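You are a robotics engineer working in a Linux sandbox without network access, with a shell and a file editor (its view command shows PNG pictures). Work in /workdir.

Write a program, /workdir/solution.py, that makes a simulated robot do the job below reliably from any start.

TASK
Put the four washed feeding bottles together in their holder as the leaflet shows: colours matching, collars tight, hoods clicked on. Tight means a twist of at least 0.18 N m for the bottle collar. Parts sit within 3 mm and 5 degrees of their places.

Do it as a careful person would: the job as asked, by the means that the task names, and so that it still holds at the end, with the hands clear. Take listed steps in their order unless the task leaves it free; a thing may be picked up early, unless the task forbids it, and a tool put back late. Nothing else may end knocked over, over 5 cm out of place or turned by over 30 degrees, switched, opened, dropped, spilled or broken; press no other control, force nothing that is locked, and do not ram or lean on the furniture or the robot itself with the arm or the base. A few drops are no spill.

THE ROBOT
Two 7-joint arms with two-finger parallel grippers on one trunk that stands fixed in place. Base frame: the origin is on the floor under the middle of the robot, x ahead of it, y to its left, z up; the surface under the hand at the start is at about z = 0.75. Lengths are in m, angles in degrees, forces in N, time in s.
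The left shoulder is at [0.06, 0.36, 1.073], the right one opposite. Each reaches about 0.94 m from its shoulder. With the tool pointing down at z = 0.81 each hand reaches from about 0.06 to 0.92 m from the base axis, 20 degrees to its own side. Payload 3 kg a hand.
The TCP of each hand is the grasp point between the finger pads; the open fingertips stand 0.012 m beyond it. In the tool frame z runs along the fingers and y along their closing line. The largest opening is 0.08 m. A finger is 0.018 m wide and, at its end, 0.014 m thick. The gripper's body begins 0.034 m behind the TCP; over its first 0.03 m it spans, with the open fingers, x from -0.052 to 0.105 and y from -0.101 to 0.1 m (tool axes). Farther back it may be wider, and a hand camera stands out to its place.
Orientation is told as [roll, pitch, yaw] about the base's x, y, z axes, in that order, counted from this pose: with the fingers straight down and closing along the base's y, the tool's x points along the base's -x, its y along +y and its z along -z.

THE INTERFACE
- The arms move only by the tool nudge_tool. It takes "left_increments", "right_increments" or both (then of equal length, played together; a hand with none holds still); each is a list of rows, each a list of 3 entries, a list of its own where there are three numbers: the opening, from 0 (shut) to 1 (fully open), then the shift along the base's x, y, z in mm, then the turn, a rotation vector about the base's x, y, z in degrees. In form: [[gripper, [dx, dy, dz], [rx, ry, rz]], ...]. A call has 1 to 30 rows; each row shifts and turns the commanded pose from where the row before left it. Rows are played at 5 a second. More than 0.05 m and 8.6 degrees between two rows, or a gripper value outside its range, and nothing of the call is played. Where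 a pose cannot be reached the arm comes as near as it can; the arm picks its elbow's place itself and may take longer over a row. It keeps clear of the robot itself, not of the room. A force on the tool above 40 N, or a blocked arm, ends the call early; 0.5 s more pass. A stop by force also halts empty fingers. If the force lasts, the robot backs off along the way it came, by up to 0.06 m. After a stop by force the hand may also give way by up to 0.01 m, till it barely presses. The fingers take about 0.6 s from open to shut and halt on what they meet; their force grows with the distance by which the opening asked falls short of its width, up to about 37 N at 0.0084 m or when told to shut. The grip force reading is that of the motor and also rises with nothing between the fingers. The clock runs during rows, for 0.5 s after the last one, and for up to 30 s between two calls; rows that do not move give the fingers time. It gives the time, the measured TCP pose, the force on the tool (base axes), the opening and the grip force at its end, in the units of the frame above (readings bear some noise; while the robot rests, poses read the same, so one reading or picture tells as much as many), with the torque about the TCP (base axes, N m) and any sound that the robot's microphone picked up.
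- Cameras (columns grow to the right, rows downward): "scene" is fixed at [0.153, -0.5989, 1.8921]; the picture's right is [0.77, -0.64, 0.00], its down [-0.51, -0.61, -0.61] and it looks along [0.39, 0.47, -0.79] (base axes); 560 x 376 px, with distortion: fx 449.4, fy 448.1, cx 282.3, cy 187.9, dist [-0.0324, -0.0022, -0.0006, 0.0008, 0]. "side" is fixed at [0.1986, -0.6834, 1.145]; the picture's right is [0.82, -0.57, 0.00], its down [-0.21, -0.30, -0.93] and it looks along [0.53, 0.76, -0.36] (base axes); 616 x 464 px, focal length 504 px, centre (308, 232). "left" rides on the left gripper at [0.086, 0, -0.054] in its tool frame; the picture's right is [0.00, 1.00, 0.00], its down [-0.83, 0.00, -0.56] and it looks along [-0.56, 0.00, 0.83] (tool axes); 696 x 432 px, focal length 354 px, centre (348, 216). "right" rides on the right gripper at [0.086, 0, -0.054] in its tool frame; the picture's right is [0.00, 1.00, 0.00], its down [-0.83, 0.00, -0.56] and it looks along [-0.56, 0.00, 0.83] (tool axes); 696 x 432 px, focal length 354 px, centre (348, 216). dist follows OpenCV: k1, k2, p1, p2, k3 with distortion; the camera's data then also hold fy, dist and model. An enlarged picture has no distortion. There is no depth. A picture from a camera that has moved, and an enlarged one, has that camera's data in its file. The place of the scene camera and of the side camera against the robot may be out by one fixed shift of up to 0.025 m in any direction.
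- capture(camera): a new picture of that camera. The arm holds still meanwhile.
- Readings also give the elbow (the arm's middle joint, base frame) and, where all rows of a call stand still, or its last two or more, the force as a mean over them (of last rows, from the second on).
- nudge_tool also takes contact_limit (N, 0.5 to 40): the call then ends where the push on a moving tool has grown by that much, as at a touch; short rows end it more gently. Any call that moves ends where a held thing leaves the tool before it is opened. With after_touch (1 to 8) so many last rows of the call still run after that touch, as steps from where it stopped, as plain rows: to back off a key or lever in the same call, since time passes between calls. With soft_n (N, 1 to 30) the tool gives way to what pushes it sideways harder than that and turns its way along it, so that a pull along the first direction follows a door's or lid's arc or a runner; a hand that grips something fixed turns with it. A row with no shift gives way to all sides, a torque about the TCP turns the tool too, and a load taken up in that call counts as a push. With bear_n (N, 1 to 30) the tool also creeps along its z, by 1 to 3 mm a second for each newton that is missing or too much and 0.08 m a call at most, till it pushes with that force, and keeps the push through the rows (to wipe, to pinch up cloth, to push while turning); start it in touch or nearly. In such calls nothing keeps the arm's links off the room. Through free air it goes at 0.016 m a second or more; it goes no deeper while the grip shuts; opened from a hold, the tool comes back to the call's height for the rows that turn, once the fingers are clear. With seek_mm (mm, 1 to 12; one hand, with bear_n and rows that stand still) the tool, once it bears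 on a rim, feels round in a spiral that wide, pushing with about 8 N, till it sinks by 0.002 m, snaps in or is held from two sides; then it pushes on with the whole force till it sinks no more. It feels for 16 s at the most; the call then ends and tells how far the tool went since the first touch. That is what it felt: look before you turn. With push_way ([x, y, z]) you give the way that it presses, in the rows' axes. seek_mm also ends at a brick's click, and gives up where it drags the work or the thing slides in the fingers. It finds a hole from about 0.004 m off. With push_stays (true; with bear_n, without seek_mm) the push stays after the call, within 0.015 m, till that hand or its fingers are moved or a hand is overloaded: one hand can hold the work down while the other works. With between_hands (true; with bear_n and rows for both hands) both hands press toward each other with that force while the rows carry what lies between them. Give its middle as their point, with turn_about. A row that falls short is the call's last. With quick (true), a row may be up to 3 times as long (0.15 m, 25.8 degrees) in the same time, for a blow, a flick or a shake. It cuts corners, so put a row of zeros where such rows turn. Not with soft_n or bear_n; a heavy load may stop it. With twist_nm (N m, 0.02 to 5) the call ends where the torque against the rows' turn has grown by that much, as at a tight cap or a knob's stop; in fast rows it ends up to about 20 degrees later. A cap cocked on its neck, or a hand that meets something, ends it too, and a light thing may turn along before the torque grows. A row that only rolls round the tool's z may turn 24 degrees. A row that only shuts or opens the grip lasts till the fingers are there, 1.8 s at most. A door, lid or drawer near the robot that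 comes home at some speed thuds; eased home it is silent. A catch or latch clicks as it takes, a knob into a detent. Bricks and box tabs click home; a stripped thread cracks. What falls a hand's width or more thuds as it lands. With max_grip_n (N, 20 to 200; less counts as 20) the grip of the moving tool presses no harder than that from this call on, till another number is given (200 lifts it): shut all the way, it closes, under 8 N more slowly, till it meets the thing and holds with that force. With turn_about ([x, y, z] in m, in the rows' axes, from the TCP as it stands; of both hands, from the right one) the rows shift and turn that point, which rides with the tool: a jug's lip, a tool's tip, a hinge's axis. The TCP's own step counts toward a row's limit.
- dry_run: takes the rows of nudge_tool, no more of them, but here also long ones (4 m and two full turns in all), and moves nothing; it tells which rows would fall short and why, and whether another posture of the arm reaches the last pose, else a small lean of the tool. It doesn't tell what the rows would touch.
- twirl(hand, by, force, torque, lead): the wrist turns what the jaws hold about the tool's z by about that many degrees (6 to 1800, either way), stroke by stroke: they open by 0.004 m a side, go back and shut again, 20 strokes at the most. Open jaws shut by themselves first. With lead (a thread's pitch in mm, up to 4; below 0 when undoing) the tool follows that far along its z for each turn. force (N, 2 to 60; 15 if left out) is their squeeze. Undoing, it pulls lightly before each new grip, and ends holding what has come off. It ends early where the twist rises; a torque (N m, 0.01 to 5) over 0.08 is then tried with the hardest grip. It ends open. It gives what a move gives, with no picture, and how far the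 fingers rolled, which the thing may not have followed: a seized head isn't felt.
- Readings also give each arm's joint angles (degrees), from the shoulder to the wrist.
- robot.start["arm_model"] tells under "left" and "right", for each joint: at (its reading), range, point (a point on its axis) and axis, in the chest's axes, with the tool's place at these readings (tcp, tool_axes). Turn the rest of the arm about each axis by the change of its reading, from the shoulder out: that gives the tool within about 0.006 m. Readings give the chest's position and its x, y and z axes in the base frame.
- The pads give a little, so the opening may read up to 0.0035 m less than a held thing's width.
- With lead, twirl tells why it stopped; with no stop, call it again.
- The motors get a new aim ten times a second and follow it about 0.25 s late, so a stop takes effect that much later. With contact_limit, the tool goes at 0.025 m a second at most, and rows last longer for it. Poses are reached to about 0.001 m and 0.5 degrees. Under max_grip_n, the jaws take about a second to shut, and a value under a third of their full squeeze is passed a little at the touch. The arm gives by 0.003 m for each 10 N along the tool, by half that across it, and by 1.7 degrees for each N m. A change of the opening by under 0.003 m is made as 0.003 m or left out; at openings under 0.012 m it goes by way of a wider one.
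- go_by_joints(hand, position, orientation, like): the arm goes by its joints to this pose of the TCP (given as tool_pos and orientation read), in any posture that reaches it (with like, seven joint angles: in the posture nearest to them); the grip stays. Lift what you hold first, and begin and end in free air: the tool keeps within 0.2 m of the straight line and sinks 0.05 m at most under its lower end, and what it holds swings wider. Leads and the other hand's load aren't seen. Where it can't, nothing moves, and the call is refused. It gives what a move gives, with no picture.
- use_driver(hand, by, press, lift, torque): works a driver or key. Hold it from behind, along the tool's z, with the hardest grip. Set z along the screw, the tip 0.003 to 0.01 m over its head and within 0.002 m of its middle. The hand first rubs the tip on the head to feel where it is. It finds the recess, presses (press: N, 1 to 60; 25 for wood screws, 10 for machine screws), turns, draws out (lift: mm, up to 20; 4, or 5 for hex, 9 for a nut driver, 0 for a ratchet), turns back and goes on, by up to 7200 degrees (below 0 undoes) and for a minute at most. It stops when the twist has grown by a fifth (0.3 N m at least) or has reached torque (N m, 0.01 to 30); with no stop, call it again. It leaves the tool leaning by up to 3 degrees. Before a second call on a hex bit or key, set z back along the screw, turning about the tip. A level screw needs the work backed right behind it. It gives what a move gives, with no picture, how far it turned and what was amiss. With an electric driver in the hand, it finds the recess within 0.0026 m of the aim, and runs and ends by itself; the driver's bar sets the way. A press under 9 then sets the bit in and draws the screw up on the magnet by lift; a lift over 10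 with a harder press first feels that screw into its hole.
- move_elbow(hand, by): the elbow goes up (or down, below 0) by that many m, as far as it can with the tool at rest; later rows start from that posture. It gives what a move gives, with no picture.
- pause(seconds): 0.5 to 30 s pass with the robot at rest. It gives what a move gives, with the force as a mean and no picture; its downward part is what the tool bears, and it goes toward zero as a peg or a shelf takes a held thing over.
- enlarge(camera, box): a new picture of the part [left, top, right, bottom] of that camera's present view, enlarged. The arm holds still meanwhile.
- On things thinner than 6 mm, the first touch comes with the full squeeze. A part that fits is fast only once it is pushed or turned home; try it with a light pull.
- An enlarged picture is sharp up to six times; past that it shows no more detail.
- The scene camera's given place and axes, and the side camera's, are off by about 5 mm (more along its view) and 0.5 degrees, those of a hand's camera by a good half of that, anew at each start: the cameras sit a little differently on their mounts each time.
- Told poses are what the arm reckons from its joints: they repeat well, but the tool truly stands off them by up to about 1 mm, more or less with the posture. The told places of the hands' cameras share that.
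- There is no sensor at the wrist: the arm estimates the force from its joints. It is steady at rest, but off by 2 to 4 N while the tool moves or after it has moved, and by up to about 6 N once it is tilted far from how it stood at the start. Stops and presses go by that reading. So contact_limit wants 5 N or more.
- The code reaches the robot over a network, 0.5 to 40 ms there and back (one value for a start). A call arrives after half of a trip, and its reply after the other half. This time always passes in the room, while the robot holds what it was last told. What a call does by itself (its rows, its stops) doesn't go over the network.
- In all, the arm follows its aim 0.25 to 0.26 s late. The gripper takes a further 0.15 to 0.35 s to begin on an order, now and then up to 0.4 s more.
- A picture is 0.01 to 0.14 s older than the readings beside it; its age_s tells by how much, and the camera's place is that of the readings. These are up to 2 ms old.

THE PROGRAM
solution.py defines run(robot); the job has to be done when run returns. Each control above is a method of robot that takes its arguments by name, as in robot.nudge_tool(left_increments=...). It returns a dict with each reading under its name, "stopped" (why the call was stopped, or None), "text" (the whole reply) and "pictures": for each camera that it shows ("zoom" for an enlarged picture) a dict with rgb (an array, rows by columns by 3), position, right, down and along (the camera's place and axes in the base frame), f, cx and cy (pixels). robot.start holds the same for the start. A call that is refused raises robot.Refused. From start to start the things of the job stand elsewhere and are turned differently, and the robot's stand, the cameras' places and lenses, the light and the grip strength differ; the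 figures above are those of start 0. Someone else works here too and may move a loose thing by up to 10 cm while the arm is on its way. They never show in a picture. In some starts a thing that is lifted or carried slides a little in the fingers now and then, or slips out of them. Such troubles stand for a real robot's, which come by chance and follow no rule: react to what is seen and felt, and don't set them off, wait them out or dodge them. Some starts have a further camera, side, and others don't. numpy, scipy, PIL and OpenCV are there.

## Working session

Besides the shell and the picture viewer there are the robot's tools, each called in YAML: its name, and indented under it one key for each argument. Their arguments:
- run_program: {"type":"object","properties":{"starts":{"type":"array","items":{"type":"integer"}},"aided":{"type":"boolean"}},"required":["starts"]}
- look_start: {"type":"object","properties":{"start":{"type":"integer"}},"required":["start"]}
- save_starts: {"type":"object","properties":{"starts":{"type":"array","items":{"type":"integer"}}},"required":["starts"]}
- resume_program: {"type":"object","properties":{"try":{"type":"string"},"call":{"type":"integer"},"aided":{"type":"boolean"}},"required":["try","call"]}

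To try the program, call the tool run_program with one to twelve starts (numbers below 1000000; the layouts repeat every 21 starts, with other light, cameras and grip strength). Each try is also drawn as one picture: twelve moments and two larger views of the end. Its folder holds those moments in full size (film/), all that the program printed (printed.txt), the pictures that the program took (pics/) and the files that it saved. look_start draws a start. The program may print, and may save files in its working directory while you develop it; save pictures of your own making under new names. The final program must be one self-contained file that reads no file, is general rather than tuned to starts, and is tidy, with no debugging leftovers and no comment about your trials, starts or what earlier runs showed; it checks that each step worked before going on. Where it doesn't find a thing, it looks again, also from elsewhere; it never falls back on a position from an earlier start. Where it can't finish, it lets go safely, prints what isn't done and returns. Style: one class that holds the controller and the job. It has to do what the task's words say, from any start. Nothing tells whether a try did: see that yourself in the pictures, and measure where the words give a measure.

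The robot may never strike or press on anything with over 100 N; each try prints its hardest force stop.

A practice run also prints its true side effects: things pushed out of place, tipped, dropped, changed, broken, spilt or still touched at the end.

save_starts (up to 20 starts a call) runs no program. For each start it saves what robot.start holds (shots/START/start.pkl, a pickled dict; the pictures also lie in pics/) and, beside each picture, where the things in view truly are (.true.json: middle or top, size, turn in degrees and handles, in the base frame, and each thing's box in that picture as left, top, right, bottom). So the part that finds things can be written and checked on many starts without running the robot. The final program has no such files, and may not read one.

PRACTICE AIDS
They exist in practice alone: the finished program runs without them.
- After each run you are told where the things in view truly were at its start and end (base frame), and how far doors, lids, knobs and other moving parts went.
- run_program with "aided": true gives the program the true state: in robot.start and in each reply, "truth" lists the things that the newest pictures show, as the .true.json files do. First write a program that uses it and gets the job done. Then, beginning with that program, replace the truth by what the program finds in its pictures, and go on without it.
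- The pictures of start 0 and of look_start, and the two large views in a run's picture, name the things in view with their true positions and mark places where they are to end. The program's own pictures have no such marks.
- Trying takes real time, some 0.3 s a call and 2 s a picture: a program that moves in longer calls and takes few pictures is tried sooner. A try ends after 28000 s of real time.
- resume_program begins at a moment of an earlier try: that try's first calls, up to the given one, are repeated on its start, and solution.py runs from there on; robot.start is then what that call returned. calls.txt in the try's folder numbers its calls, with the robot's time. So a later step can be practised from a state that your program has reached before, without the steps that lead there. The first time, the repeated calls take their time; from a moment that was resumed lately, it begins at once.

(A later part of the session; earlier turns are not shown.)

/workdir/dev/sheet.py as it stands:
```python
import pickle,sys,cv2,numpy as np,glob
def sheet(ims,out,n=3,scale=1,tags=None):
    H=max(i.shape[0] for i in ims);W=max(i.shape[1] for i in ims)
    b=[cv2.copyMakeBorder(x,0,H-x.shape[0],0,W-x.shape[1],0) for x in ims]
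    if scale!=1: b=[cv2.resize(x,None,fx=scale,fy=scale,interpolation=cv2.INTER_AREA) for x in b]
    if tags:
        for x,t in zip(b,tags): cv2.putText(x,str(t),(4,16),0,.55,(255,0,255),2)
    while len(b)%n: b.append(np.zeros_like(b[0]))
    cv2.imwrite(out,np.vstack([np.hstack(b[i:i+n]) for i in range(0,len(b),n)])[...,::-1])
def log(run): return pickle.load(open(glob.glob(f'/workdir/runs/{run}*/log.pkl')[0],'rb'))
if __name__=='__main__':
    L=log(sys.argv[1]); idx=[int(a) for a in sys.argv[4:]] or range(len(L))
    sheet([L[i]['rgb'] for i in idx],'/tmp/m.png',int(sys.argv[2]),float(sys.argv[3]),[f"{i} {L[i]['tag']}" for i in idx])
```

```bash
cd /workdir && ls && ls src dev && cat src/head.py && cat src/a_geometry.py
```

```text
dev
pics
runs
shots
solution.py
src
start0
dev:
cal0.py
data.py
e1.py
e10.py
e11.py
e12.py
e13.py
e14.py
e15.py
e16.py
e17.py
e18.py
e2.py
e3.py
e4.py
e5.py
e6.py
e7.py
e8.py
e9.py
kin.py
measure.py
montage.py
sheet.py
truth.py
vcore.py
vt.py
xlib.py
xvis.py

src:
a_geometry.py
b_vision.py
head.py
from types import SimpleNamespace as Record

import cv2
import numpy as np
from scipy.spatial.transform import Rotation

MM = 1e-3
UP = np.array([0., 0., 1.])
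DOWNWARD = np.diag([-1., 1., -1.])          # tool axes with the fingers down and no yaw
SIDE = {'left': 1, 'right': -1}
OTHER = {'left': 'right', 'right': 'left'}


def unit(v):
    v = np.asarray(v, float)
    return v / (np.linalg.norm(v, axis=-1, keepdims=True) + 1e-12)


def turn(rotvec):
    return Rotation.from_rotvec(rotvec).as_matrix()


def rotvec(R):
    return Rotation.from_matrix(R).as_rotvec()


def across(a):
    """Two unit vectors square to a and to each other."""
    e = unit(np.cross(a, [0, 1, 0] if abs(a[1]) < .9 else [1, 0, 0]))
    return np.array([e, np.cross(a, e)])


def heading(angle):
    return np.stack([np.cos(angle), np.sin(angle), 0 * angle], -1)


def tilt_of(a):
    return np.degrees(np.arccos(np.clip(a[..., 2], -1, 1)))


def tool_axes(yaw, pitch=0.):
    """The tool pitched about its closing line, then yawed (degrees)."""
    angles = np.stack(np.broadcast_arrays(pitch, yaw), -1)
    return Rotation.from_euler('yz', angles, degrees=True).as_matrix() @ DOWNWARD


def make_arm(start, hand):
    model = start['arm_model'][hand]
    axes, origin = np.array(start['chest axes']), np.array(start['chest position'])
    return Record(side=SIDE[hand], rest=np.radians(model['at']), limits=np.radians(model['range']),
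                  axis=unit(np.array(model['axis']) @ axes), point=np.array(model['point']) @ axes + origin,
                  tcp=np.array(model['tcp']) @ axes + origin, R=turn(rotvec((np.array(model['tool_axes']) @ axes).T)))


def forward(arm, q):
    """Tool poses, joint places and joint axes for rows of joint angles."""
    R, t, places, axes = np.tile(np.eye(3), (len(q), 1, 1)), np.zeros((len(q), 3)), [], []
    for axis, point, angle in zip(arm.axis, arm.point, (q - arm.rest).T):
        places.append(R @ point + t)
        axes.append(R @ axis)
        R = R @ turn(angle[:, None] * axis)
        t = places[-1] - R @ point
    return R @ arm.tcp + t, R @ arm.R, np.stack(places, 1), np.stack(axes, 1)


def bearing(arm, p):
    return np.arctan2(p[..., 1] - arm.point[0, 1], p[..., 0] - arm.point[0, 0])


def lean_and_yaw(arm, p, R):
    """Split a tool pose into a lean from the vertical and a yaw that the wrist can take without wrapping round."""
    z = R[..., 2]
    lean = unit(np.cross(-UP, z)) * np.arccos(np.clip(-z[..., 2:], -1, 1))
    x = (turn(-lean) @ R)[..., 0]
    middle = bearing(arm, p) + arm.side * arm.limits[6].mean()
    return lean, middle + (np.arctan2(-x[..., 1], -x[..., 0]) - middle + np.pi) % (2 * np.pi) - np.pi


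def inverse(arm, p, R, seed=None):
    """Joint angles for rows of tool poses, whether they are reached well inside the limits, and the joint places."""
    q = np.tile(np.radians([0., 25, 0, 100, 0, 55, 0]) if seed is None else seed, (len(p), 1))
    q[:, 0] -= arm.side * bearing(arm, p)
    if seed is None:
        q[:, 6] = arm.side * (lean_and_yaw(arm, p, R)[1] - bearing(arm, p))
    low, high = (arm.limits + np.radians([[8, -8]] * 3 + [[36, -8]] + [[8, -8]] * 2 + [[14, -14]])).T
    for _ in range(30):
        t, now, places, axes = forward(arm, q)
        miss = np.c_[p - t, .2 * rotvec(R @ now.swapaxes(1, 2))]
        J = np.concatenate([np.cross(axes, t[:, None] - places), .2 * axes], 2)
        step = (J @ np.linalg.solve(J.swapaxes(1, 2) @ J + 1e-4 * np.eye(6), miss[..., None]))[..., 0]
        q = np.clip(q + step / np.maximum(1, np.abs(step).max(1, keepdims=True) / .3), low, high)
    return q, np.linalg.norm(miss, axis=1) < .5 * MM, places


def glide(arm, start, end, count):
    """Tool poses that lead from start to end, the wrist turning the way that it can."""
    (lean0, yaw0), (lean1, yaw1) = lean_and_yaw(arm, *start), lean_and_yaw(arm, *end)
    s = np.linspace(0, 1, count)[:, None]
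    return (start[0] + s * (end[0] - start[0]),
            turn(lean0 + s * (lean1 - lean0)) @ turn((yaw0 + s * (yaw1 - yaw0)) * UP) @ DOWNWARD)
```

```bash
cd /workdir && cat src/b_vision.py
```

```text
TABLE, MAT = .750, .758                     # heights of the table top and of the mats on it
COLOURS = ('pink', 'blue', 'yellow', 'green')
CAMERA = np.array([.086, 0, -.054])         # the hand camera's place and line of sight in the tool frame
SIGHT = np.array([-.563, 0, .826])

# Every part is round: its section as (radius, height) in mm, and the tilts at which it may be found.
SECTIONS = {
    'ring': [(26.2, 0), (30, 0), (30, 24), (28.3, 24), (26.2, 22)],
    'bottle': [(0, 0), (23, 0), (25, 2.5), (25, 87.2), (23.9, 89.4), (18.5, 96), (18.5, 112), (15, 112), (15, 2), (0, 2)],
    'tube': [(0, 0), (4, 0), (4, 60), (12, 60), (14.5, 66), (17.5, 66), (17.5, 69), (7.5, 69), (7.5, 80.6), (6, 82), (0, 82)],
    'teat': [(0, 0), (18, 0), (18, 2.9), (12.5, 2.9), (12.5, 16.2), (11.6, 18), (5.8, 24.2), (5.3, 26), (5.7, 33),
             (4.7, 35.2), (2.3, 36.8), (0, 37.5)],
    'collar': [(19, 0), (25, 0), (25, 13), (21.8, 13), (21.8, 18.7), (20.6, 20), (13.3, 20), (13.3, 17), (19, 17)],
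    'hood': [(22.5, 0), (25, 0), (25, 27), (16.5, 45.3), (13.4, 47), (0, 47), (0, 45), (15, 44), (22.5, 27)],
}
TILTS = {'ring': [0], 'bottle': [0, 20, 45, 65, 90, 180], 'tube': [0, 78, 125], 'teat': [0, 22, 112],
         'collar': [0, 15, 90, 180], 'hood': [0, 15, 90, 115, 180]}

# For each colour: its range of hue, its least saturation, and the mix of L, a, b and chroma that is higher
# on such a part than around it.
PALETTE = {'pink': (310, 372, .18, (0, 1, -.3, 0)), 'blue': (195, 245, .3, (0, 0, -1, 0)),
           'green': (68, 160, .2, (0, -1, 0, 0)), 'yellow': (36, 62, .5, (0, -.3, 1, 0)),
           'amber': (26, 44, .48, (0, .5, 1, 0)), 'white': (0, 0, .25, (.7, 0, 0, -1))}


def make_shape(section):
    corners = np.array(section, float) * MM
    sides = np.roll(corners, -1, 0) - corners
    solid = np.zeros((int(corners[:, 1].max() * 1e4) + 21, int(corners[:, 0].max() * 1e4) + 11), np.uint8)
    cv2.fillPoly(solid, [np.round(corners * 1e4 + [0, 10]).astype(np.int32)], 1)
    body = np.zeros((600, 300), np.uint8)
    cv2.fillPoly(body, [np.round(corners / MM + [0, 200]).astype(np.int32)], 1)
    body = np.maximum.accumulate(body[:, ::-1], 1)[:, ::-1]
    gap = cv2.distanceTransform(1 - body, cv2.DIST_L2, 5) - cv2.distanceTransform(body.copy(), cv2.DIST_L2, 5)
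    return Record(corners=corners, sides=sides, normals=unit(np.c_[sides[:, 1], -sides[:, 0]]), gap=gap * MM,
                  solid=cv2.erode(solid, np.ones((5, 5), np.uint8)) > 0, radius=corners[:, 0].max(),
                  height=corners[:, 1].max(), probes={})


SHAPES = {kind: make_shape(section) for kind, section in SECTIONS.items()}


def make_part(kind, colour, base, axis=UP):
    return Record(kind=kind, colour=colour, p=np.array(base, float), a=unit(axis), squash=np.eye(3), quality=0.)


def middle(part):
    return part.p + part.a * SHAPES[part.kind].height / 2


def depth_below(kind, a):
    """How far a part with this axis reaches down from its base point."""
    r, z = SHAPES[kind].corners.T
    return np.max(r * np.hypot(a[..., :1], a[..., 1:2]) - z * a[..., 2:], axis=-1)


def gap_to(part, points):
    """Distance of points from the part's surface, below zero inside it."""
    d = points - part.p
    z = d @ part.a
    r = np.sqrt(np.maximum(np.einsum('...i,...i', d, d) - z * z, 0))
    return SHAPES[part.kind].gap[np.clip(z / MM + 200.5, 0, 599).astype(int), np.minimum(r / MM + .5, 299).astype(int)]


def pierces(shape, points, ways, steps):
    """Whether rays in a part's own frame pass through its material."""
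    Q = points[:, None] + ways[:, None] * steps[..., None]
    r = np.minimum(np.hypot(Q[..., 0], Q[..., 1]) * 1e4, shape.solid.shape[1] - 1).astype(int)
    return shape.solid[np.clip(Q[..., 2] * 1e4 + 10, 0, shape.solid.shape[0] - 1).astype(int), r].any(1)


def contour(shape, out, up, spacing):
    """The edges of a shape seen from (out, 0, up): points, tangents, normals, and which lie on its silhouette."""
    rows = []
    for (r, z), side, before, after in zip(shape.corners, shape.sides, np.roll(shape.normals, 1, 0), shape.normals):
        count = int(2 * np.pi * r / spacing)
        angle = (np.arange(count) + .5) * 2 * np.pi / max(count, 1)
        lit0, lit1 = (n[0] * (out * np.cos(angle) - r) + n[1] * (up - z) > 0 for n in (before, after))
        rim = (lit0 != lit1) & (before[0] * after[1] > before[1] * after[0])
        keep = rim | (lit0 & lit1 & (before @ after < .8))
        rows.append(np.broadcast_arrays(r, z, angle[keep], *unit(before + after), 0, rim[keep]))
        grazing = (after[0] * r - after[1] * (up - z)) / (after[0] * out + 1e-12)
        if after[0] > .05 and abs(grazing) < 1:
            count = round(np.linalg.norm(side) / spacing)
            s = (np.arange(count) + .5) / max(count, 1)
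            rows += [np.broadcast_arrays(r + s * side[0], z + s * side[1], sign * np.arccos(grazing), *after, 1, 1)
                     for sign in (1, -1)]
    r, z, angle, nr, nz, straight, rim = np.hstack(rows)
    c, s = np.cos(angle), np.sin(angle)
    P, N = np.c_[r * c, r * s, z], np.c_[nr * c, nr * s, nz]
    T = np.where(straight[:, None] > 0, np.c_[-nz * c, -nz * s, nr], np.c_[-s, c, 0 * c])
    ways = unit([out, 0, up] - P)
    steps = np.r_[np.arange(.8, 6, .7), np.arange(6, 30, 1.5), np.arange(30, 1e3 * shape.height + 25, 3)] * MM
    seen = ~pierces(shape, P, ways, steps)
    P, T, N, ways = P[seen], T[seen], N[seen], ways[seen]
    outward = unit(np.cross(T, ways))
    return P, outward * np.sign(np.sum(outward * N, 1))[:, None], T, (rim[seen] > 0) & ~pierces(shape, P, -ways, steps)


def facing(a, to_eye):
    """Axes of a part with z along a and x toward the eye, as rows."""
    x = unit(to_eye - np.sum(to_eye * a, -1, keepdims=True) * a + 1e-9)
    return np.stack([x, np.cross(a, x), a], -2)


def outline(part, eye, spacing):
    """The part's edges as seen from the eye, in the base frame."""
    axes = facing(part.a, eye - part.p)
    out, _, up = axes @ (eye - part.p)
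    P, N, T, silhouette = contour(SHAPES[part.kind], out, up, spacing)
    return part.p + P @ axes @ part.squash, N @ axes, T @ axes, silhouette


def hidden(points, eye, parts):
    """Which points lie behind one of the parts."""
    behind, ways = np.zeros(len(points), bool), unit(eye - points)
    for part in parts:
        shape, to_part = SHAPES[part.kind], middle(part) - points
        along, size = np.sum(to_part * ways, 1), np.hypot(shape.radius, shape.height / 2)
        near = (np.linalg.norm(to_part - along[:, None] * ways, axis=1) < size) & (along > -size)
        if near.any():
            axes = np.vstack([across(part.a), part.a]).T
            steps = np.maximum(along[near, None] + np.arange(-size, size, 1.5 * MM), 1.5 * MM)
            behind[near] |= pierces(shape, (points[near] - part.p) @ axes, ways[near] @ axes, steps)
    return behind


def box_corners(low, high):
    return np.array(np.meshgrid(*zip(low, high))).reshape(3, -1).T


def make_view(picture, lens, tool, opening):
    """A picture of a hand camera, with the colour balance and mounting error in lens, taken at this tool pose."""
    rgb = picture['rgb']
    if picture.get('dist') is not None:
        K = np.array([[picture['f'], 0, picture['cx']], [0, picture.get('fy', picture['f']), picture['cy']], [0, 0, 1]])
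        rgb = cv2.undistort(rgb, K, np.array(picture['dist']), None, K * [[1], [1], [1]] + np.diag([0, K[0, 0] - K[1, 1], 0]))
    view = Record(rgb=rgb, lens=lens, tool=tool, opening=opening, f=picture['f'], told=np.array(picture['position']),
                  centre=np.array([picture['cx'], picture['cy']]) - .5,
                  told_axes=turn(rotvec(np.array([picture['right'], picture['down'], picture['along']]))))
    develop(view)
    return view


def develop(view):
    """Work out what follows from a view's picture and lens."""
    rgb = cv2.GaussianBlur(view.rgb.astype(np.float32) / 255 * view.lens.gain.astype(np.float32), (0, 0), .8).clip(0, 1)
    view.lab, view.hsv, view.maps = cv2.cvtColor(rgb, cv2.COLOR_RGB2Lab), cv2.cvtColor(rgb, cv2.COLOR_RGB2HSV), {}
    aim(view)
    view.clear = np.zeros(rgb.shape[:2], np.uint8)
    view.clear[3:-3, 3:-3] = 1
    for sign in (1, -1):
        pad = box_corners([-11, -.5, -11], [11, 15.5, 14])
        for finger in (pad, np.vstack([box_corners([-11, 8, -9], [11, 16, -8]), box_corners([-12, 8, -34], [12, 29, -27])])):
            points = (finger * MM + [0, view.opening / 2, 0]) * [1, sign, 1]
            blot(view.clear, view, view.tool[0] + points @ view.tool[1].T)


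def aim(view):
    view.eye = view.told + view.lens.shift @ view.told_axes
    view.axes = turn(-view.lens.twist) @ view.told_axes


def project(view, points):
    Q = (points - view.eye) @ view.axes.T
    return Q[..., :2] / np.maximum(Q[..., 2:], .01) * view.f + view.centre


def blot(mask, view, points):
    cv2.fillConvexPoly(mask, cv2.convexHull(np.round(project(view, points)).clip(-9999, 9999).astype(np.int32)), 0)


def sample(image, pixels, smooth=cv2.INTER_NEAREST):
    """The image's values at these pixels, zero outside it."""
    flat = pixels.reshape(-1, 2).astype(np.float32)
    padded = np.vstack([flat, np.zeros((-len(flat) % 1024 + 1024, 2), np.float32)]).reshape(-1, 1024, 2)
    values = cv2.remap(image, padded, None, smooth).reshape(-1, *image.shape[2:])
    return values[:len(flat)].reshape(pixels.shape[:-1] + image.shape[2:])


def colour_map(view, colour):
    """For each pixel: the colour's strength, and whether its hue and saturation fit."""
    if colour not in view.maps:
        low, high, least, mix = PALETTE[colour]
        hue, saturation, _ = cv2.split(view.hsv)
        strength = np.dstack([view.lab, np.hypot(view.lab[..., 1], view.lab[..., 2])]) @ np.float32(mix)
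        fits = ((hue - low) % 360 < high - low) & (saturation > least) if high else saturation < least
        view.maps[colour] = np.dstack([strength, fits.astype(np.float32)])
    return view.maps[colour]


def unexplained(view, parts, boards=()):
    """Mask of the pixels that show neither the fingers nor one of the parts or boards."""
    mask = view.clear.copy()
    angle = np.linspace(0, 2 * np.pi, 16, endpoint=False)
    for part in parts:
        circle = np.c_[np.cos(angle), np.sin(angle)] @ across(part.a)
        rims = [part.p + z * part.a + r * circle for r, z in SHAPES[part.kind].corners]
        for first, second in zip(rims, rims[1:]):
            blot(mask, view, np.vstack([first, second]))
    for corners in boards:
        blot(mask, view, corners)
    return mask


def probes(shape, elevation, distance):
    """Pairs of points just inside and outside a shape's silhouette, counted from its middle."""
    if (elevation, distance) not in shape.probes:
        angle, far = np.radians(elevation * 8 + 4), .1 * 1.5 ** distance
        P, N, _, silhouette = contour(shape, far * np.sin(angle), far * np.cos(angle) + shape.height / 2, 2 * MM)
        pick = np.flatnonzero(silhouette)
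        pick = pick[np.linspace(0, len(pick) - 1, 48).astype(int)]
        P = P[pick] - UP * shape.height / 2
        shape.probes[elevation, distance] = np.float32(np.vstack([P - 2 * MM * N[pick], P + 2 * MM * N[pick]]))
    return shape.probes[elevation, distance]


def match(kind, colour, views, masks, middles, axes):
    """For rows of poses: how well a silhouette of that colour shows there, from 0 to 1."""
    total, seen = np.zeros(len(middles)), np.full(len(middles), .25)
    for view, mask in zip(views, masks):
        image = np.dstack([colour_map(view, colour), mask.astype(np.float32)])
        to_eye = view.eye - middles
        far = np.linalg.norm(to_eye, axis=1)
        pixels = project(view, middles)
        inside = np.all(np.abs(pixels - view.centre) < view.centre + 10, 1)
        elevation = np.minimum(np.degrees(np.arccos(np.clip(np.sum(to_eye * axes, 1) / far, -1, 1))) // 8, 21)
        group = np.where(inside, elevation * 10 + np.round(np.log(far / .1) / np.log(1.5)).clip(0, 5), -1).astype(int)
        for key in np.unique(group[inside]):
            rows = group == key
            Q = probes(SHAPES[kind], *divmod(key, 10)) @ np.float32(facing(axes[rows], to_eye[rows]) @ view.axes.T)
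            Q -= np.float32(to_eye[rows] @ view.axes.T)[:, None]
            inner, outer = np.split(sample(image, Q[..., :2] / Q[..., 2:] * view.f + np.float32(view.centre)), 2, 1)
            visible = inner[..., 2] * outer[..., 2]
            total[rows] += np.mean(visible * inner[..., 1] * np.clip((inner[..., 0] - outer[..., 0]) / 10, 0, 1), 1)
            seen[rows] += np.mean(visible, 1)
    return total / seen


def grid(centre, reach, step):
    x, y = (np.arange(-r, r + step / 2, step) for r in np.broadcast_to(reach, 2))
    return np.stack(np.meshgrid(x + centre[0], y + centre[1], indexing='ij'), -1)


def at_height(xy, z):
    return np.concatenate([xy, np.full(xy.shape[:-1] + (1,), z)], -1)


def mosaic(views, masks, images, points):
    """The mean over the views of what their images show at these points, and how many views see each."""
    total = count = 0
    for view, mask, image in zip(views, masks, images):
        values = sample(np.dstack([image * mask, mask]).astype(np.float32), project(view, points))
        total, count = total + values[..., 0], count + values[..., 1]
    return total / np.maximum(count, 1), count


def standing_out(view, colour):
    """Where a patch of the colour, no bigger than a part, stands out from what lies around it."""
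    if ('patch', colour) not in view.maps:
        strength, fits = cv2.split(colour_map(view, colour))
        size = int(view.f * (.045 if colour in ('white', 'amber') else .075) / max(view.eye[2] - MAT, .1))
        patch = fits * (cv2.morphologyEx(strength, cv2.MORPH_TOPHAT, np.ones((size, size), np.uint8)) > 7)
        view.maps['patch', colour] = patch
    return view.maps['patch', colour]


def climb(kind, colour, views, masks, centre, axis, tilting):
    """The best match near a pose, as its score, middle and axis."""
    random = np.random.default_rng(0)
    for size in (4, 3, 2, 1.5, 1):
        steps = random.normal(size=(120, 6)) * size * (random.random((120, 6)) < .6)
        steps[0] = 0
        middles = centre + steps[:, :3] * MM
        axes = unit(axis + steps[:, 3:] * tilting * MM / max(SHAPES[kind].height / 2, .02))
        if len(views) == 1:
            middles += np.outer(np.minimum(TABLE + 8 * MM, centre[2]) * 0, UP)
        scores = match(kind, colour, views, masks, middles, axes)
        best = scores.argmax()
        centre, axis = middles[best], axes[best]
    return scores[best], centre, axis


def search(kind, colour, views, masks, centre, reach, known=()):
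    """The likeliest part of this kind and colour that rests on the table within reach of the centre."""
    shape, xy, found = SHAPES[kind], grid(centre, reach, 3 * MM), []
    patches = [standing_out(view, colour) for view in views]
    for tilt in TILTS[kind]:
        count = max(1, round(np.sin(np.radians(tilt)) * (12 + shape.height * 250)))
        ways = unit(heading(np.arange(count) * 2 * np.pi / count) * np.sin(np.radians(tilt)) + UP * np.cos(np.radians(tilt)))
        for floor in [TABLE + 10 * MM] if kind == 'ring' else [TABLE + 4 * MM] + [MAT + 6 * MM] * (kind == 'tube' and not tilt):
            points = at_height(xy, floor + depth_below(kind, ways[0]) + ways[0, 2] * shape.height / 2)
            share, seen = mosaic(views, masks, patches, points)
            width = 5 if kind in ('tube', 'teat') else 9 if kind in ('bottle', 'hood') else 17
            share = cv2.blur(share, (width, width)) * (seen > 0)
            cells = points[share > max(.08, np.sort(share, None)[-min(share.size, 900 if tilt else 4000)])]
            for other in known:
                cells = cells[gap_to(other, cells) > .3 * shape.radius * (kind != 'tube')]
            if len(cells):
                middles, axes = np.repeat(cells, count, 0), np.tile(ways, (len(cells), 1))
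                scores = match(kind, colour, views, masks, middles, axes)
                for _ in range(2):
                    best = scores.argmax()
                    found.append(climb(kind, colour, views, masks, middles[best], axes[best], kind != 'ring'))
                    scores[np.linalg.norm(middles - middles[best], axis=1) < .015] = 0
        if found and max(f[0] for f in found) > .8:
            break
    if not found:
        return None
    score, centre, axis = max(found, key=lambda f: f[0])
    part = make_part(kind, colour, centre - axis * shape.height / 2, axis)
    part.score = score
    return part


def edge_offsets(view, colour, pixels, normals, silhouette, spread):
    """How far along the normals the picture's nearest edges lie (pixels), and how sure each is."""
    s = np.arange(-int(3 * spread + 3), int(3 * spread + 3) + 1.)
    line = pixels[:, None] + normals[:, None] * s[:, None]
    aside = 1.5 * normals[:, None, ::-1] * [-1, 1]
    profile = sum(sample(view.lab, line + k * aside, cv2.INTER_LINEAR) for k in (-1, 0, 1)) / 3
    slope = np.linalg.norm(profile[:, 2:] - profile[:, :-2], axis=2) / 2
    before, peak, after = slope[:, :-2], slope[:, 1:-1], slope[:, 2:]
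    place = s[2:-2] + np.clip(.5 * (before - after) / np.minimum(before - 2 * peak + after, -1e-6), -1, 1)
    sure = ((peak >= before) & (peak > after)) * peak ** 2 / (peak ** 2 + 2.)
    if colour:
        strength = sample(colour_map(view, colour), line, cv2.INTER_LINEAR)[..., 0]
        sure *= np.where(silhouette[:, None] & (strength[:, 4:] > strength[:, :-4] + 2), .3, 1)
    best = np.argmax(sure * peak ** .3 * np.exp(-.5 * (place / spread) ** 2), 1)[:, None]
    return np.take_along_axis(place, best, 1)[:, 0], np.take_along_axis(sure, best, 1)[:, 0]


def best_shift(view, colour, pixels, normals, reach, inset):
    """The shift of a silhouette in the picture, within reach (pixels), at which it best meets its colour."""
    shifts = grid((0, 0), reach, max(1., inset / 2)).reshape(-1, 1, 2)
    inner, outer = (sample(colour_map(view, colour), pixels + shifts + k * inset * normals) for k in (-1, 1))
    scores = np.mean(inner[..., 1] * np.clip((inner[..., 0] - outer[..., 0]) / 12, 0, 1), 1)
    scores *= 1 - .1 * np.sum(shifts[:, 0] ** 2, 1) / reach ** 2
    near = np.linalg.norm(shifts[:, 0] - shifts[scores.argmax(), 0], axis=1) < 2 * inset
    weights = near * np.maximum(scores - .9 * scores.max(), 0) + 1e-9
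    return weights @ shifts[:, 0] / weights.sum()


def measure(view, colour, points, outward, tangents, silhouette, spread, reach=0.):
    """Edge equations of model points in a view: the way that each would move its edge, the offset (m) and a weight."""
    pixels = project(view, points)
    scale = view.f / ((points - view.eye) @ view.axes[2])
    normals = unit(project(view, points + tangents * 1e-4) - pixels)[:, ::-1] * [1, -1]
    normals *= np.sign(np.sum((project(view, points + outward * 1e-4) - pixels) * normals, 1))[:, None]
    ways = normals @ view.axes[:2] - np.outer(np.sum(normals * (pixels - view.centre), 1) / view.f, view.axes[2])
    if reach:
        edge = slice(None, None, 1 + silhouette.sum() // 80)
        offsets = normals @ best_shift(view, colour, pixels[silhouette][edge], normals[silhouette][edge],
                                       reach * scale.mean(), 1.6 * MM * scale.mean())
        return ways, offsets / scale, np.full(len(points), .5)
    width = max(spread * scale.mean(), .8)
    offsets, sure = edge_offsets(view, colour, pixels, normals, silhouette, width)
    return ways, offsets / scale, sure / (1 + (offsets / width) ** 2) ** 2


def pad_edges(view):
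    """Edges of the black finger pads, which mark the tool frame in the picture."""
    lines = [((9, 1.5, 12), (9, 8, 12), (0, 0, 1)), ((9, 9, -8), (9, 9, 11), (0, 1, 0)),
             ((-9, 1.5, -10), (-9, 8, -10), (-1, 0, 0)), ((-7, 9, -10), (7, 9, -10), (0, 1, 0))]
    rows = [[(point * MM + [0, view.opening / 2, 0]) * mirror, np.multiply(outward, mirror), unit(np.subtract(b, a)) * mirror]
            for a, b, outward in lines for point in np.linspace(a, b, 12) for mirror in ([1, 1, 1], [1, -1, 1])]
    points, outward, tangents = np.swapaxes(rows, 0, 1) @ view.tool[1].T
    return view.tool[0] + points, outward, tangents, np.zeros(len(points), bool)


def fit(parts, views, around=(), reach=0., give=None, lenses=()):
    """Move the parts till their edges meet those in the views; with lenses, correct the cameras' mounting as well.

    reach is how far off they may be at first. give(part) tells, as rows, the ways in which a part is held to its
    first pose: (shift, tilt) divided by the error to expect.
    """
    size = 6 * (len(parts) + len(lenses))
    moved, stiffness = np.zeros(size), np.eye(size) * np.tile([1e3] * 3 + [2.] * 3, size // 6)
    for i, part in enumerate(parts if give else ()):
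        stiffness[6 * i:6 * i + 6, 6 * i:6 * i + 6] += give(part).T @ give(part)
    for i in range(len(parts), size // 6):
        stiffness[6 * i:6 * i + 6, 6 * i:6 * i + 6] = np.diag([.004 ** -2] * 3 + [.008 ** -2] * 3)
    for spread in [0] * 2 * bool(reach) + [1.5, 1.2, 1, .7, .5, .4, .3, .3]:
        H, g, support = stiffness.copy(), -stiffness @ moved, np.zeros((len(parts), 2))
        for view in views:
            slot = [6 * (len(parts) + k) for k, lens in enumerate(lenses) if lens is view.lens]
            for i, part in list(enumerate(parts)) + [(0, None)] * len(slot):
                if part:
                    far = np.linalg.norm(view.eye - middle(part))
                    if np.any(np.abs(project(view, middle(part)) - view.centre) > view.centre + view.f * .03 / far):
                        continue
                    edges = outline(part, view.eye, max(MM, far / 150))
                    keep = sample(view.clear, project(view, edges[0])) > 0
                    keep &= ~hidden(edges[0], view.eye, [other for other in [*parts, *around] if other is not part])
                    edges = [column[keep] for column in edges]
                    if edges[3].sum() < 10:
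                        continue
                    ways, offsets, weights = measure(view, part.colour, *edges, spread * MM, reach * (not spread))
                    support[i] += weights[edges[3]].sum(), edges[3].sum()
                else:
                    far, edges = .15, pad_edges(view)
                    ways, offsets, weights = measure(view, None, *edges, (spread or 2.5) * MM)
                J = np.zeros((len(ways), size))
                if part:
                    J[:, 6 * i:6 * i + 6] = np.c_[ways, np.cross(np.outer((edges[0] - middle(part)) @ part.a, part.a), ways)
                                                  + np.cross(part.a, np.cross(np.cross(edges[0] - middle(part), ways), part.a)) * 0]
                    lever = np.cross(edges[0] - middle(part), ways)
                    J[:, 6 * i + 3:6 * i + 6] = lever - np.outer(lever @ part.a, part.a)
                for k in slot:
                    J[:, k:k + 6] = -np.c_[ways @ view.axes.T, np.cross(edges[0] - view.eye, ways) @ view.axes.T]
                weights = weights / (far * .006) ** 2
                H += J.T @ (J * weights[:, None])
                g += J.T @ (weights * offsets)
        step = np.linalg.solve(H, g)
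        moved += step
        for part, (shift, twist) in zip(parts, step.reshape(-1, 2, 3)):
            centre, part.a = middle(part) + shift, turn(twist) @ part.a
            part.p = centre - part.a * SHAPES[part.kind].height / 2
        for lens, (shift, twist) in zip(lenses, step.reshape(-1, 2, 3)[len(parts):]):
            lens.shift, lens.twist = lens.shift + shift, lens.twist + twist
        for view in views:
            aim(view)
    for part, (met, count) in zip(parts, support):
        part.quality = met / (count + 5)


def balance(views):
    """Colour gains that make the grey and white things in these views neutral."""
    pixels = np.vstack([view.rgb[::6, ::6].reshape(-1, 3) for view in views]).astype(float)
    pixels, gain = pixels[(pixels.min(1) > 50) & (pixels.max(1) < 250)], np.ones(3)
    for limit in (.28, .2, .15):
        grey = pixels * gain
        grey = grey[np.ptp(grey, axis=1) < limit * grey.max(1)]
        if len(grey) > 100:
            gain *= grey.mean() / grey.mean(0)
    return gain
```

```bash
cd /workdir; cat dev/vt.py; cat dev/data.py; cat /tmp/t.py; cat dev/e18.py
```

```text
Hood: squashes (.0438 at 37N), slides home at ~8 N (base .8755), real click at 18-20 N (bear_n), reply key "heard": "snap", 1.2 mm lower. Ring pitch .078
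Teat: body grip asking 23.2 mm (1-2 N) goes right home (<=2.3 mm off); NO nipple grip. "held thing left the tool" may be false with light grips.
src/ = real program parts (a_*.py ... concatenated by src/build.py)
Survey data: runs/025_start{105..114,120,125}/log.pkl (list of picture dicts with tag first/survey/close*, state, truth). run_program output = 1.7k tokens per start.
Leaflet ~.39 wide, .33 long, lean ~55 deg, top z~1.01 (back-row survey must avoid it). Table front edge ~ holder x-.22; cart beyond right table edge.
import sys,time; sys.path.insert(0,'/workdir/dev')
from data import *
for f in('head','a_geometry','b_vision'): exec(compile(open(f'/workdir/src/{f}.py').read(),f'/workdir/src/{f}.py','exec'))
def mk(l,lens):
    h=l['cam']; st=l['state']
    tool=(np.array(st[h+'_tool_pos']),Rotation.from_euler('xyz',st[h+'_orientation'],degrees=True).as_matrix()@DOWNWARD)
    v=make_view(l,lens[h],tool,st[h+'_gripper_width']); v.tag=l['tag']; v.cam=h; return v
def lenses(): return {h:Record(gain=np.ones(3),shift=np.zeros(3),twist=np.zeros(3)) for h in SIDE}
def draw(v,parts,pads=False,up=1):
    im=np.clip(v.rgb*v.lens.gain,0,255).astype(np.uint8); im=cv2.resize(im,None,fx=up,fy=up,interpolation=cv2.INTER_CUBIC)
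    for p in parts:
        P,N,T,s=outline(p,v.eye,max(1.5*MM,np.linalg.norm(p.p-v.eye)/100)); k=~hidden(P,v.eye,[o for o in parts if o is not p])
        for (x,y),f in zip((project(v,P[k])+.5)*up-.5,s[k]):
            if abs(x)<3000 and abs(y)<3000: cv2.circle(im,(int(x*16),int(y*16)),12,(255,0,0) if f else (0,255,255),-1,cv2.LINE_AA,4)
    if pads:
        for x,y in (project(v,pad_edges(v)[0])+.5)*up-.5: cv2.circle(im,(int(x*16),int(y*16)),12,(255,0,255),-1,cv2.LINE_AA,4)
    return im
def calib(s):
    L=load(s); lens=lenses(); V=[mk(l,lens) for l in L]
    for h in SIDE: lens[h].gain=balance([v for v in V if v.cam==h and not v.tag.startswith('close')])
    for v in V: develop(v)
    S=[v for v in V if not v.tag.startswith('close')]
    rings=[search('ring',c,V[:1],[V[0].clear],(.65,.05),(.25,.35)) for c in COLOURS]
    sc=[round(r.score,2) for r in rings]
    for r in rings: r.p[2]=.76
    fit(rings,S,reach=.009,give=lambda p:np.diag([0,0,1/.004,100,100,0]),lenses=list(lens.values()))
    for v in V: develop(v)
    return L,lens,V,S,rings,sc
import pickle,glob,numpy as np,cv2,sys
sys.path.insert(0,'/workdir/dev')
from sheet import sheet
np.set_printoptions(precision=4,suppress=True,linewidth=200)
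STARTS=[105,106,107,108,109,110,111,112,113,114,120,125]
def load(s,run='025'): return pickle.load(open(f'/workdir/runs/{run}_start{s}/log.pkl','rb'))
def truth(L):
    T=[]
    for l in L:
        for t in l['truth'] or []:
            if not any(u['name']==t['name'] and np.linalg.norm(np.subtract(u['centre'],t['centre']))<.01 for u in T): T.append(t)
    return T
exec(open('/workdir/dev/vt.py').read())
ims=[]
for s in STARTS:
    t=time.time(); L,lens,V,S,rings,sc=calib(s)
    hc=[t for t in truth(L) if 'holder' in t['name']][0]['centre']
    P=np.array([r.p for r in rings])
    print(s,sc,[round(r.quality,2) for r in rings],((P.mean(0)-hc)/MM+[0,0,7]).round(1),(np.linalg.norm(np.diff(P,axis=0),axis=1)/MM).round(1),*[(l.shift/MM).round(1) for l in lens.values()],*[(l.twist/MM).round(1) for l in lens.values()],lens['left'].gain.round(2),'%.1f'%(time.time()-t))
    if s in(105,109): ims+=[draw(S[i],rings,True,2)[300:,:1000] for i in(1,8)]
sheet(ims,'/tmp/m.png',2,1)
import pickle
CAMERA=np.array([.086,0,-.054]); SIGHT=np.array([-.563,0,.826])
def run(robot):
    S=Record(st=robot.start); log=[]; arms={h:make_arm(robot.start,h) for h in SIDE}
    def pose(h): return np.array(S.st[h+'_tool_pos']),Rotation.from_euler('xyz',S.st[h+'_orientation'],degrees=True).as_matrix()@DOWNWARD
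    def go(h,p,R,g):
        P,Q=glide(arms[h],pose(h),(np.array(p),R),200)
        n=int(max(np.linalg.norm(P[-1]-P[0])/.045,np.degrees(np.linalg.norm(rotvec(Q[1:]@Q[:-1].swapaxes(1,2)),axis=1)).max()*199/8))+2
        P,Q=glide(arms[h],pose(h),(np.array(p),R),n)
        rows=[[g,list((P[i+1]-P[i])*1000),list(np.degrees(rotvec(Q[i+1]@Q[i].T)))] for i in range(n-1)]+[[g,[0,0,0],[0,0,0]]]*2
        for i in range(0,len(rows),30):
            S.st=robot.nudge_tool(**{h+'_increments':rows[i:i+30]})
            if S.st['stopped']: print(h,p,S.st['stopped'][:150])
        t,Rn=pose(h)
        if np.linalg.norm(t-p)>.003: print('miss',h,p,t)
    def pic(h,tag):
        r=robot.capture(camera=h); p=dict(r['pictures'][h]); p.update(tag=tag,cam=h,state={k:v for k,v in S.st.items() if k not in('pictures','text','truth')},truth=r.get('truth')); log.append(p)
    park=lambda h: go(h,[.33,.45*SIDE[h],1.08],tool_axes(0),1)
    for h in SIDE:
        p,R=pose(h); go(h,[p[0],p[1],max(p[2],1.06)],R,1)
    park('right')
    R=tool_axes(0,12); go('left',np.array([.54,.05,1.12])-R@CAMERA,R,1); pic('left','first')
    c=np.array([t for l in log for t in l['truth'] if 'holder' in t['name']][0]['centre'])
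    for h in SIDE:
        s=SIDE[h]
        for x,y,yaw,pitch in[(.56,.16,0,22),(.56,.40,0,22),(.70,.28,90,22),(.86,.40,180,30),(.84,.14,180,30)]:
            R=tool_axes(-s*yaw,pitch); go(h,np.array([x,c[1]+s*y,1.12])-R@CAMERA,R,1); pic(h,'survey')
        T=[t for l in log for t in l['truth']]
        for nm,yaw in((('tube',180),('feeding',90),('holder',0)) if s>0 else (('hood',180),('collar',90),('teat',0))):
            t=min([t for t in T if nm in t['name']],key=lambda t:t['centre'][0]); q=np.array(t['centre']); R=tool_axes(-s*yaw,20 if nm=='hood' else 0)
            p=q-R[:,2]*(.92-q[2] if s>0 else .085)
            if np.linalg.norm(p[:2]-[.06,.36*s])>(.85 if nm=='hood' else .79): continue
            go(h,[p[0],p[1],1.0],R,1); go(h,p,R,.75); pic(h,'close '+nm); go(h,[p[0],p[1],1.0],R,1)
        park(h)
    pickle.dump(log,open('log.pkl','wb'))
```

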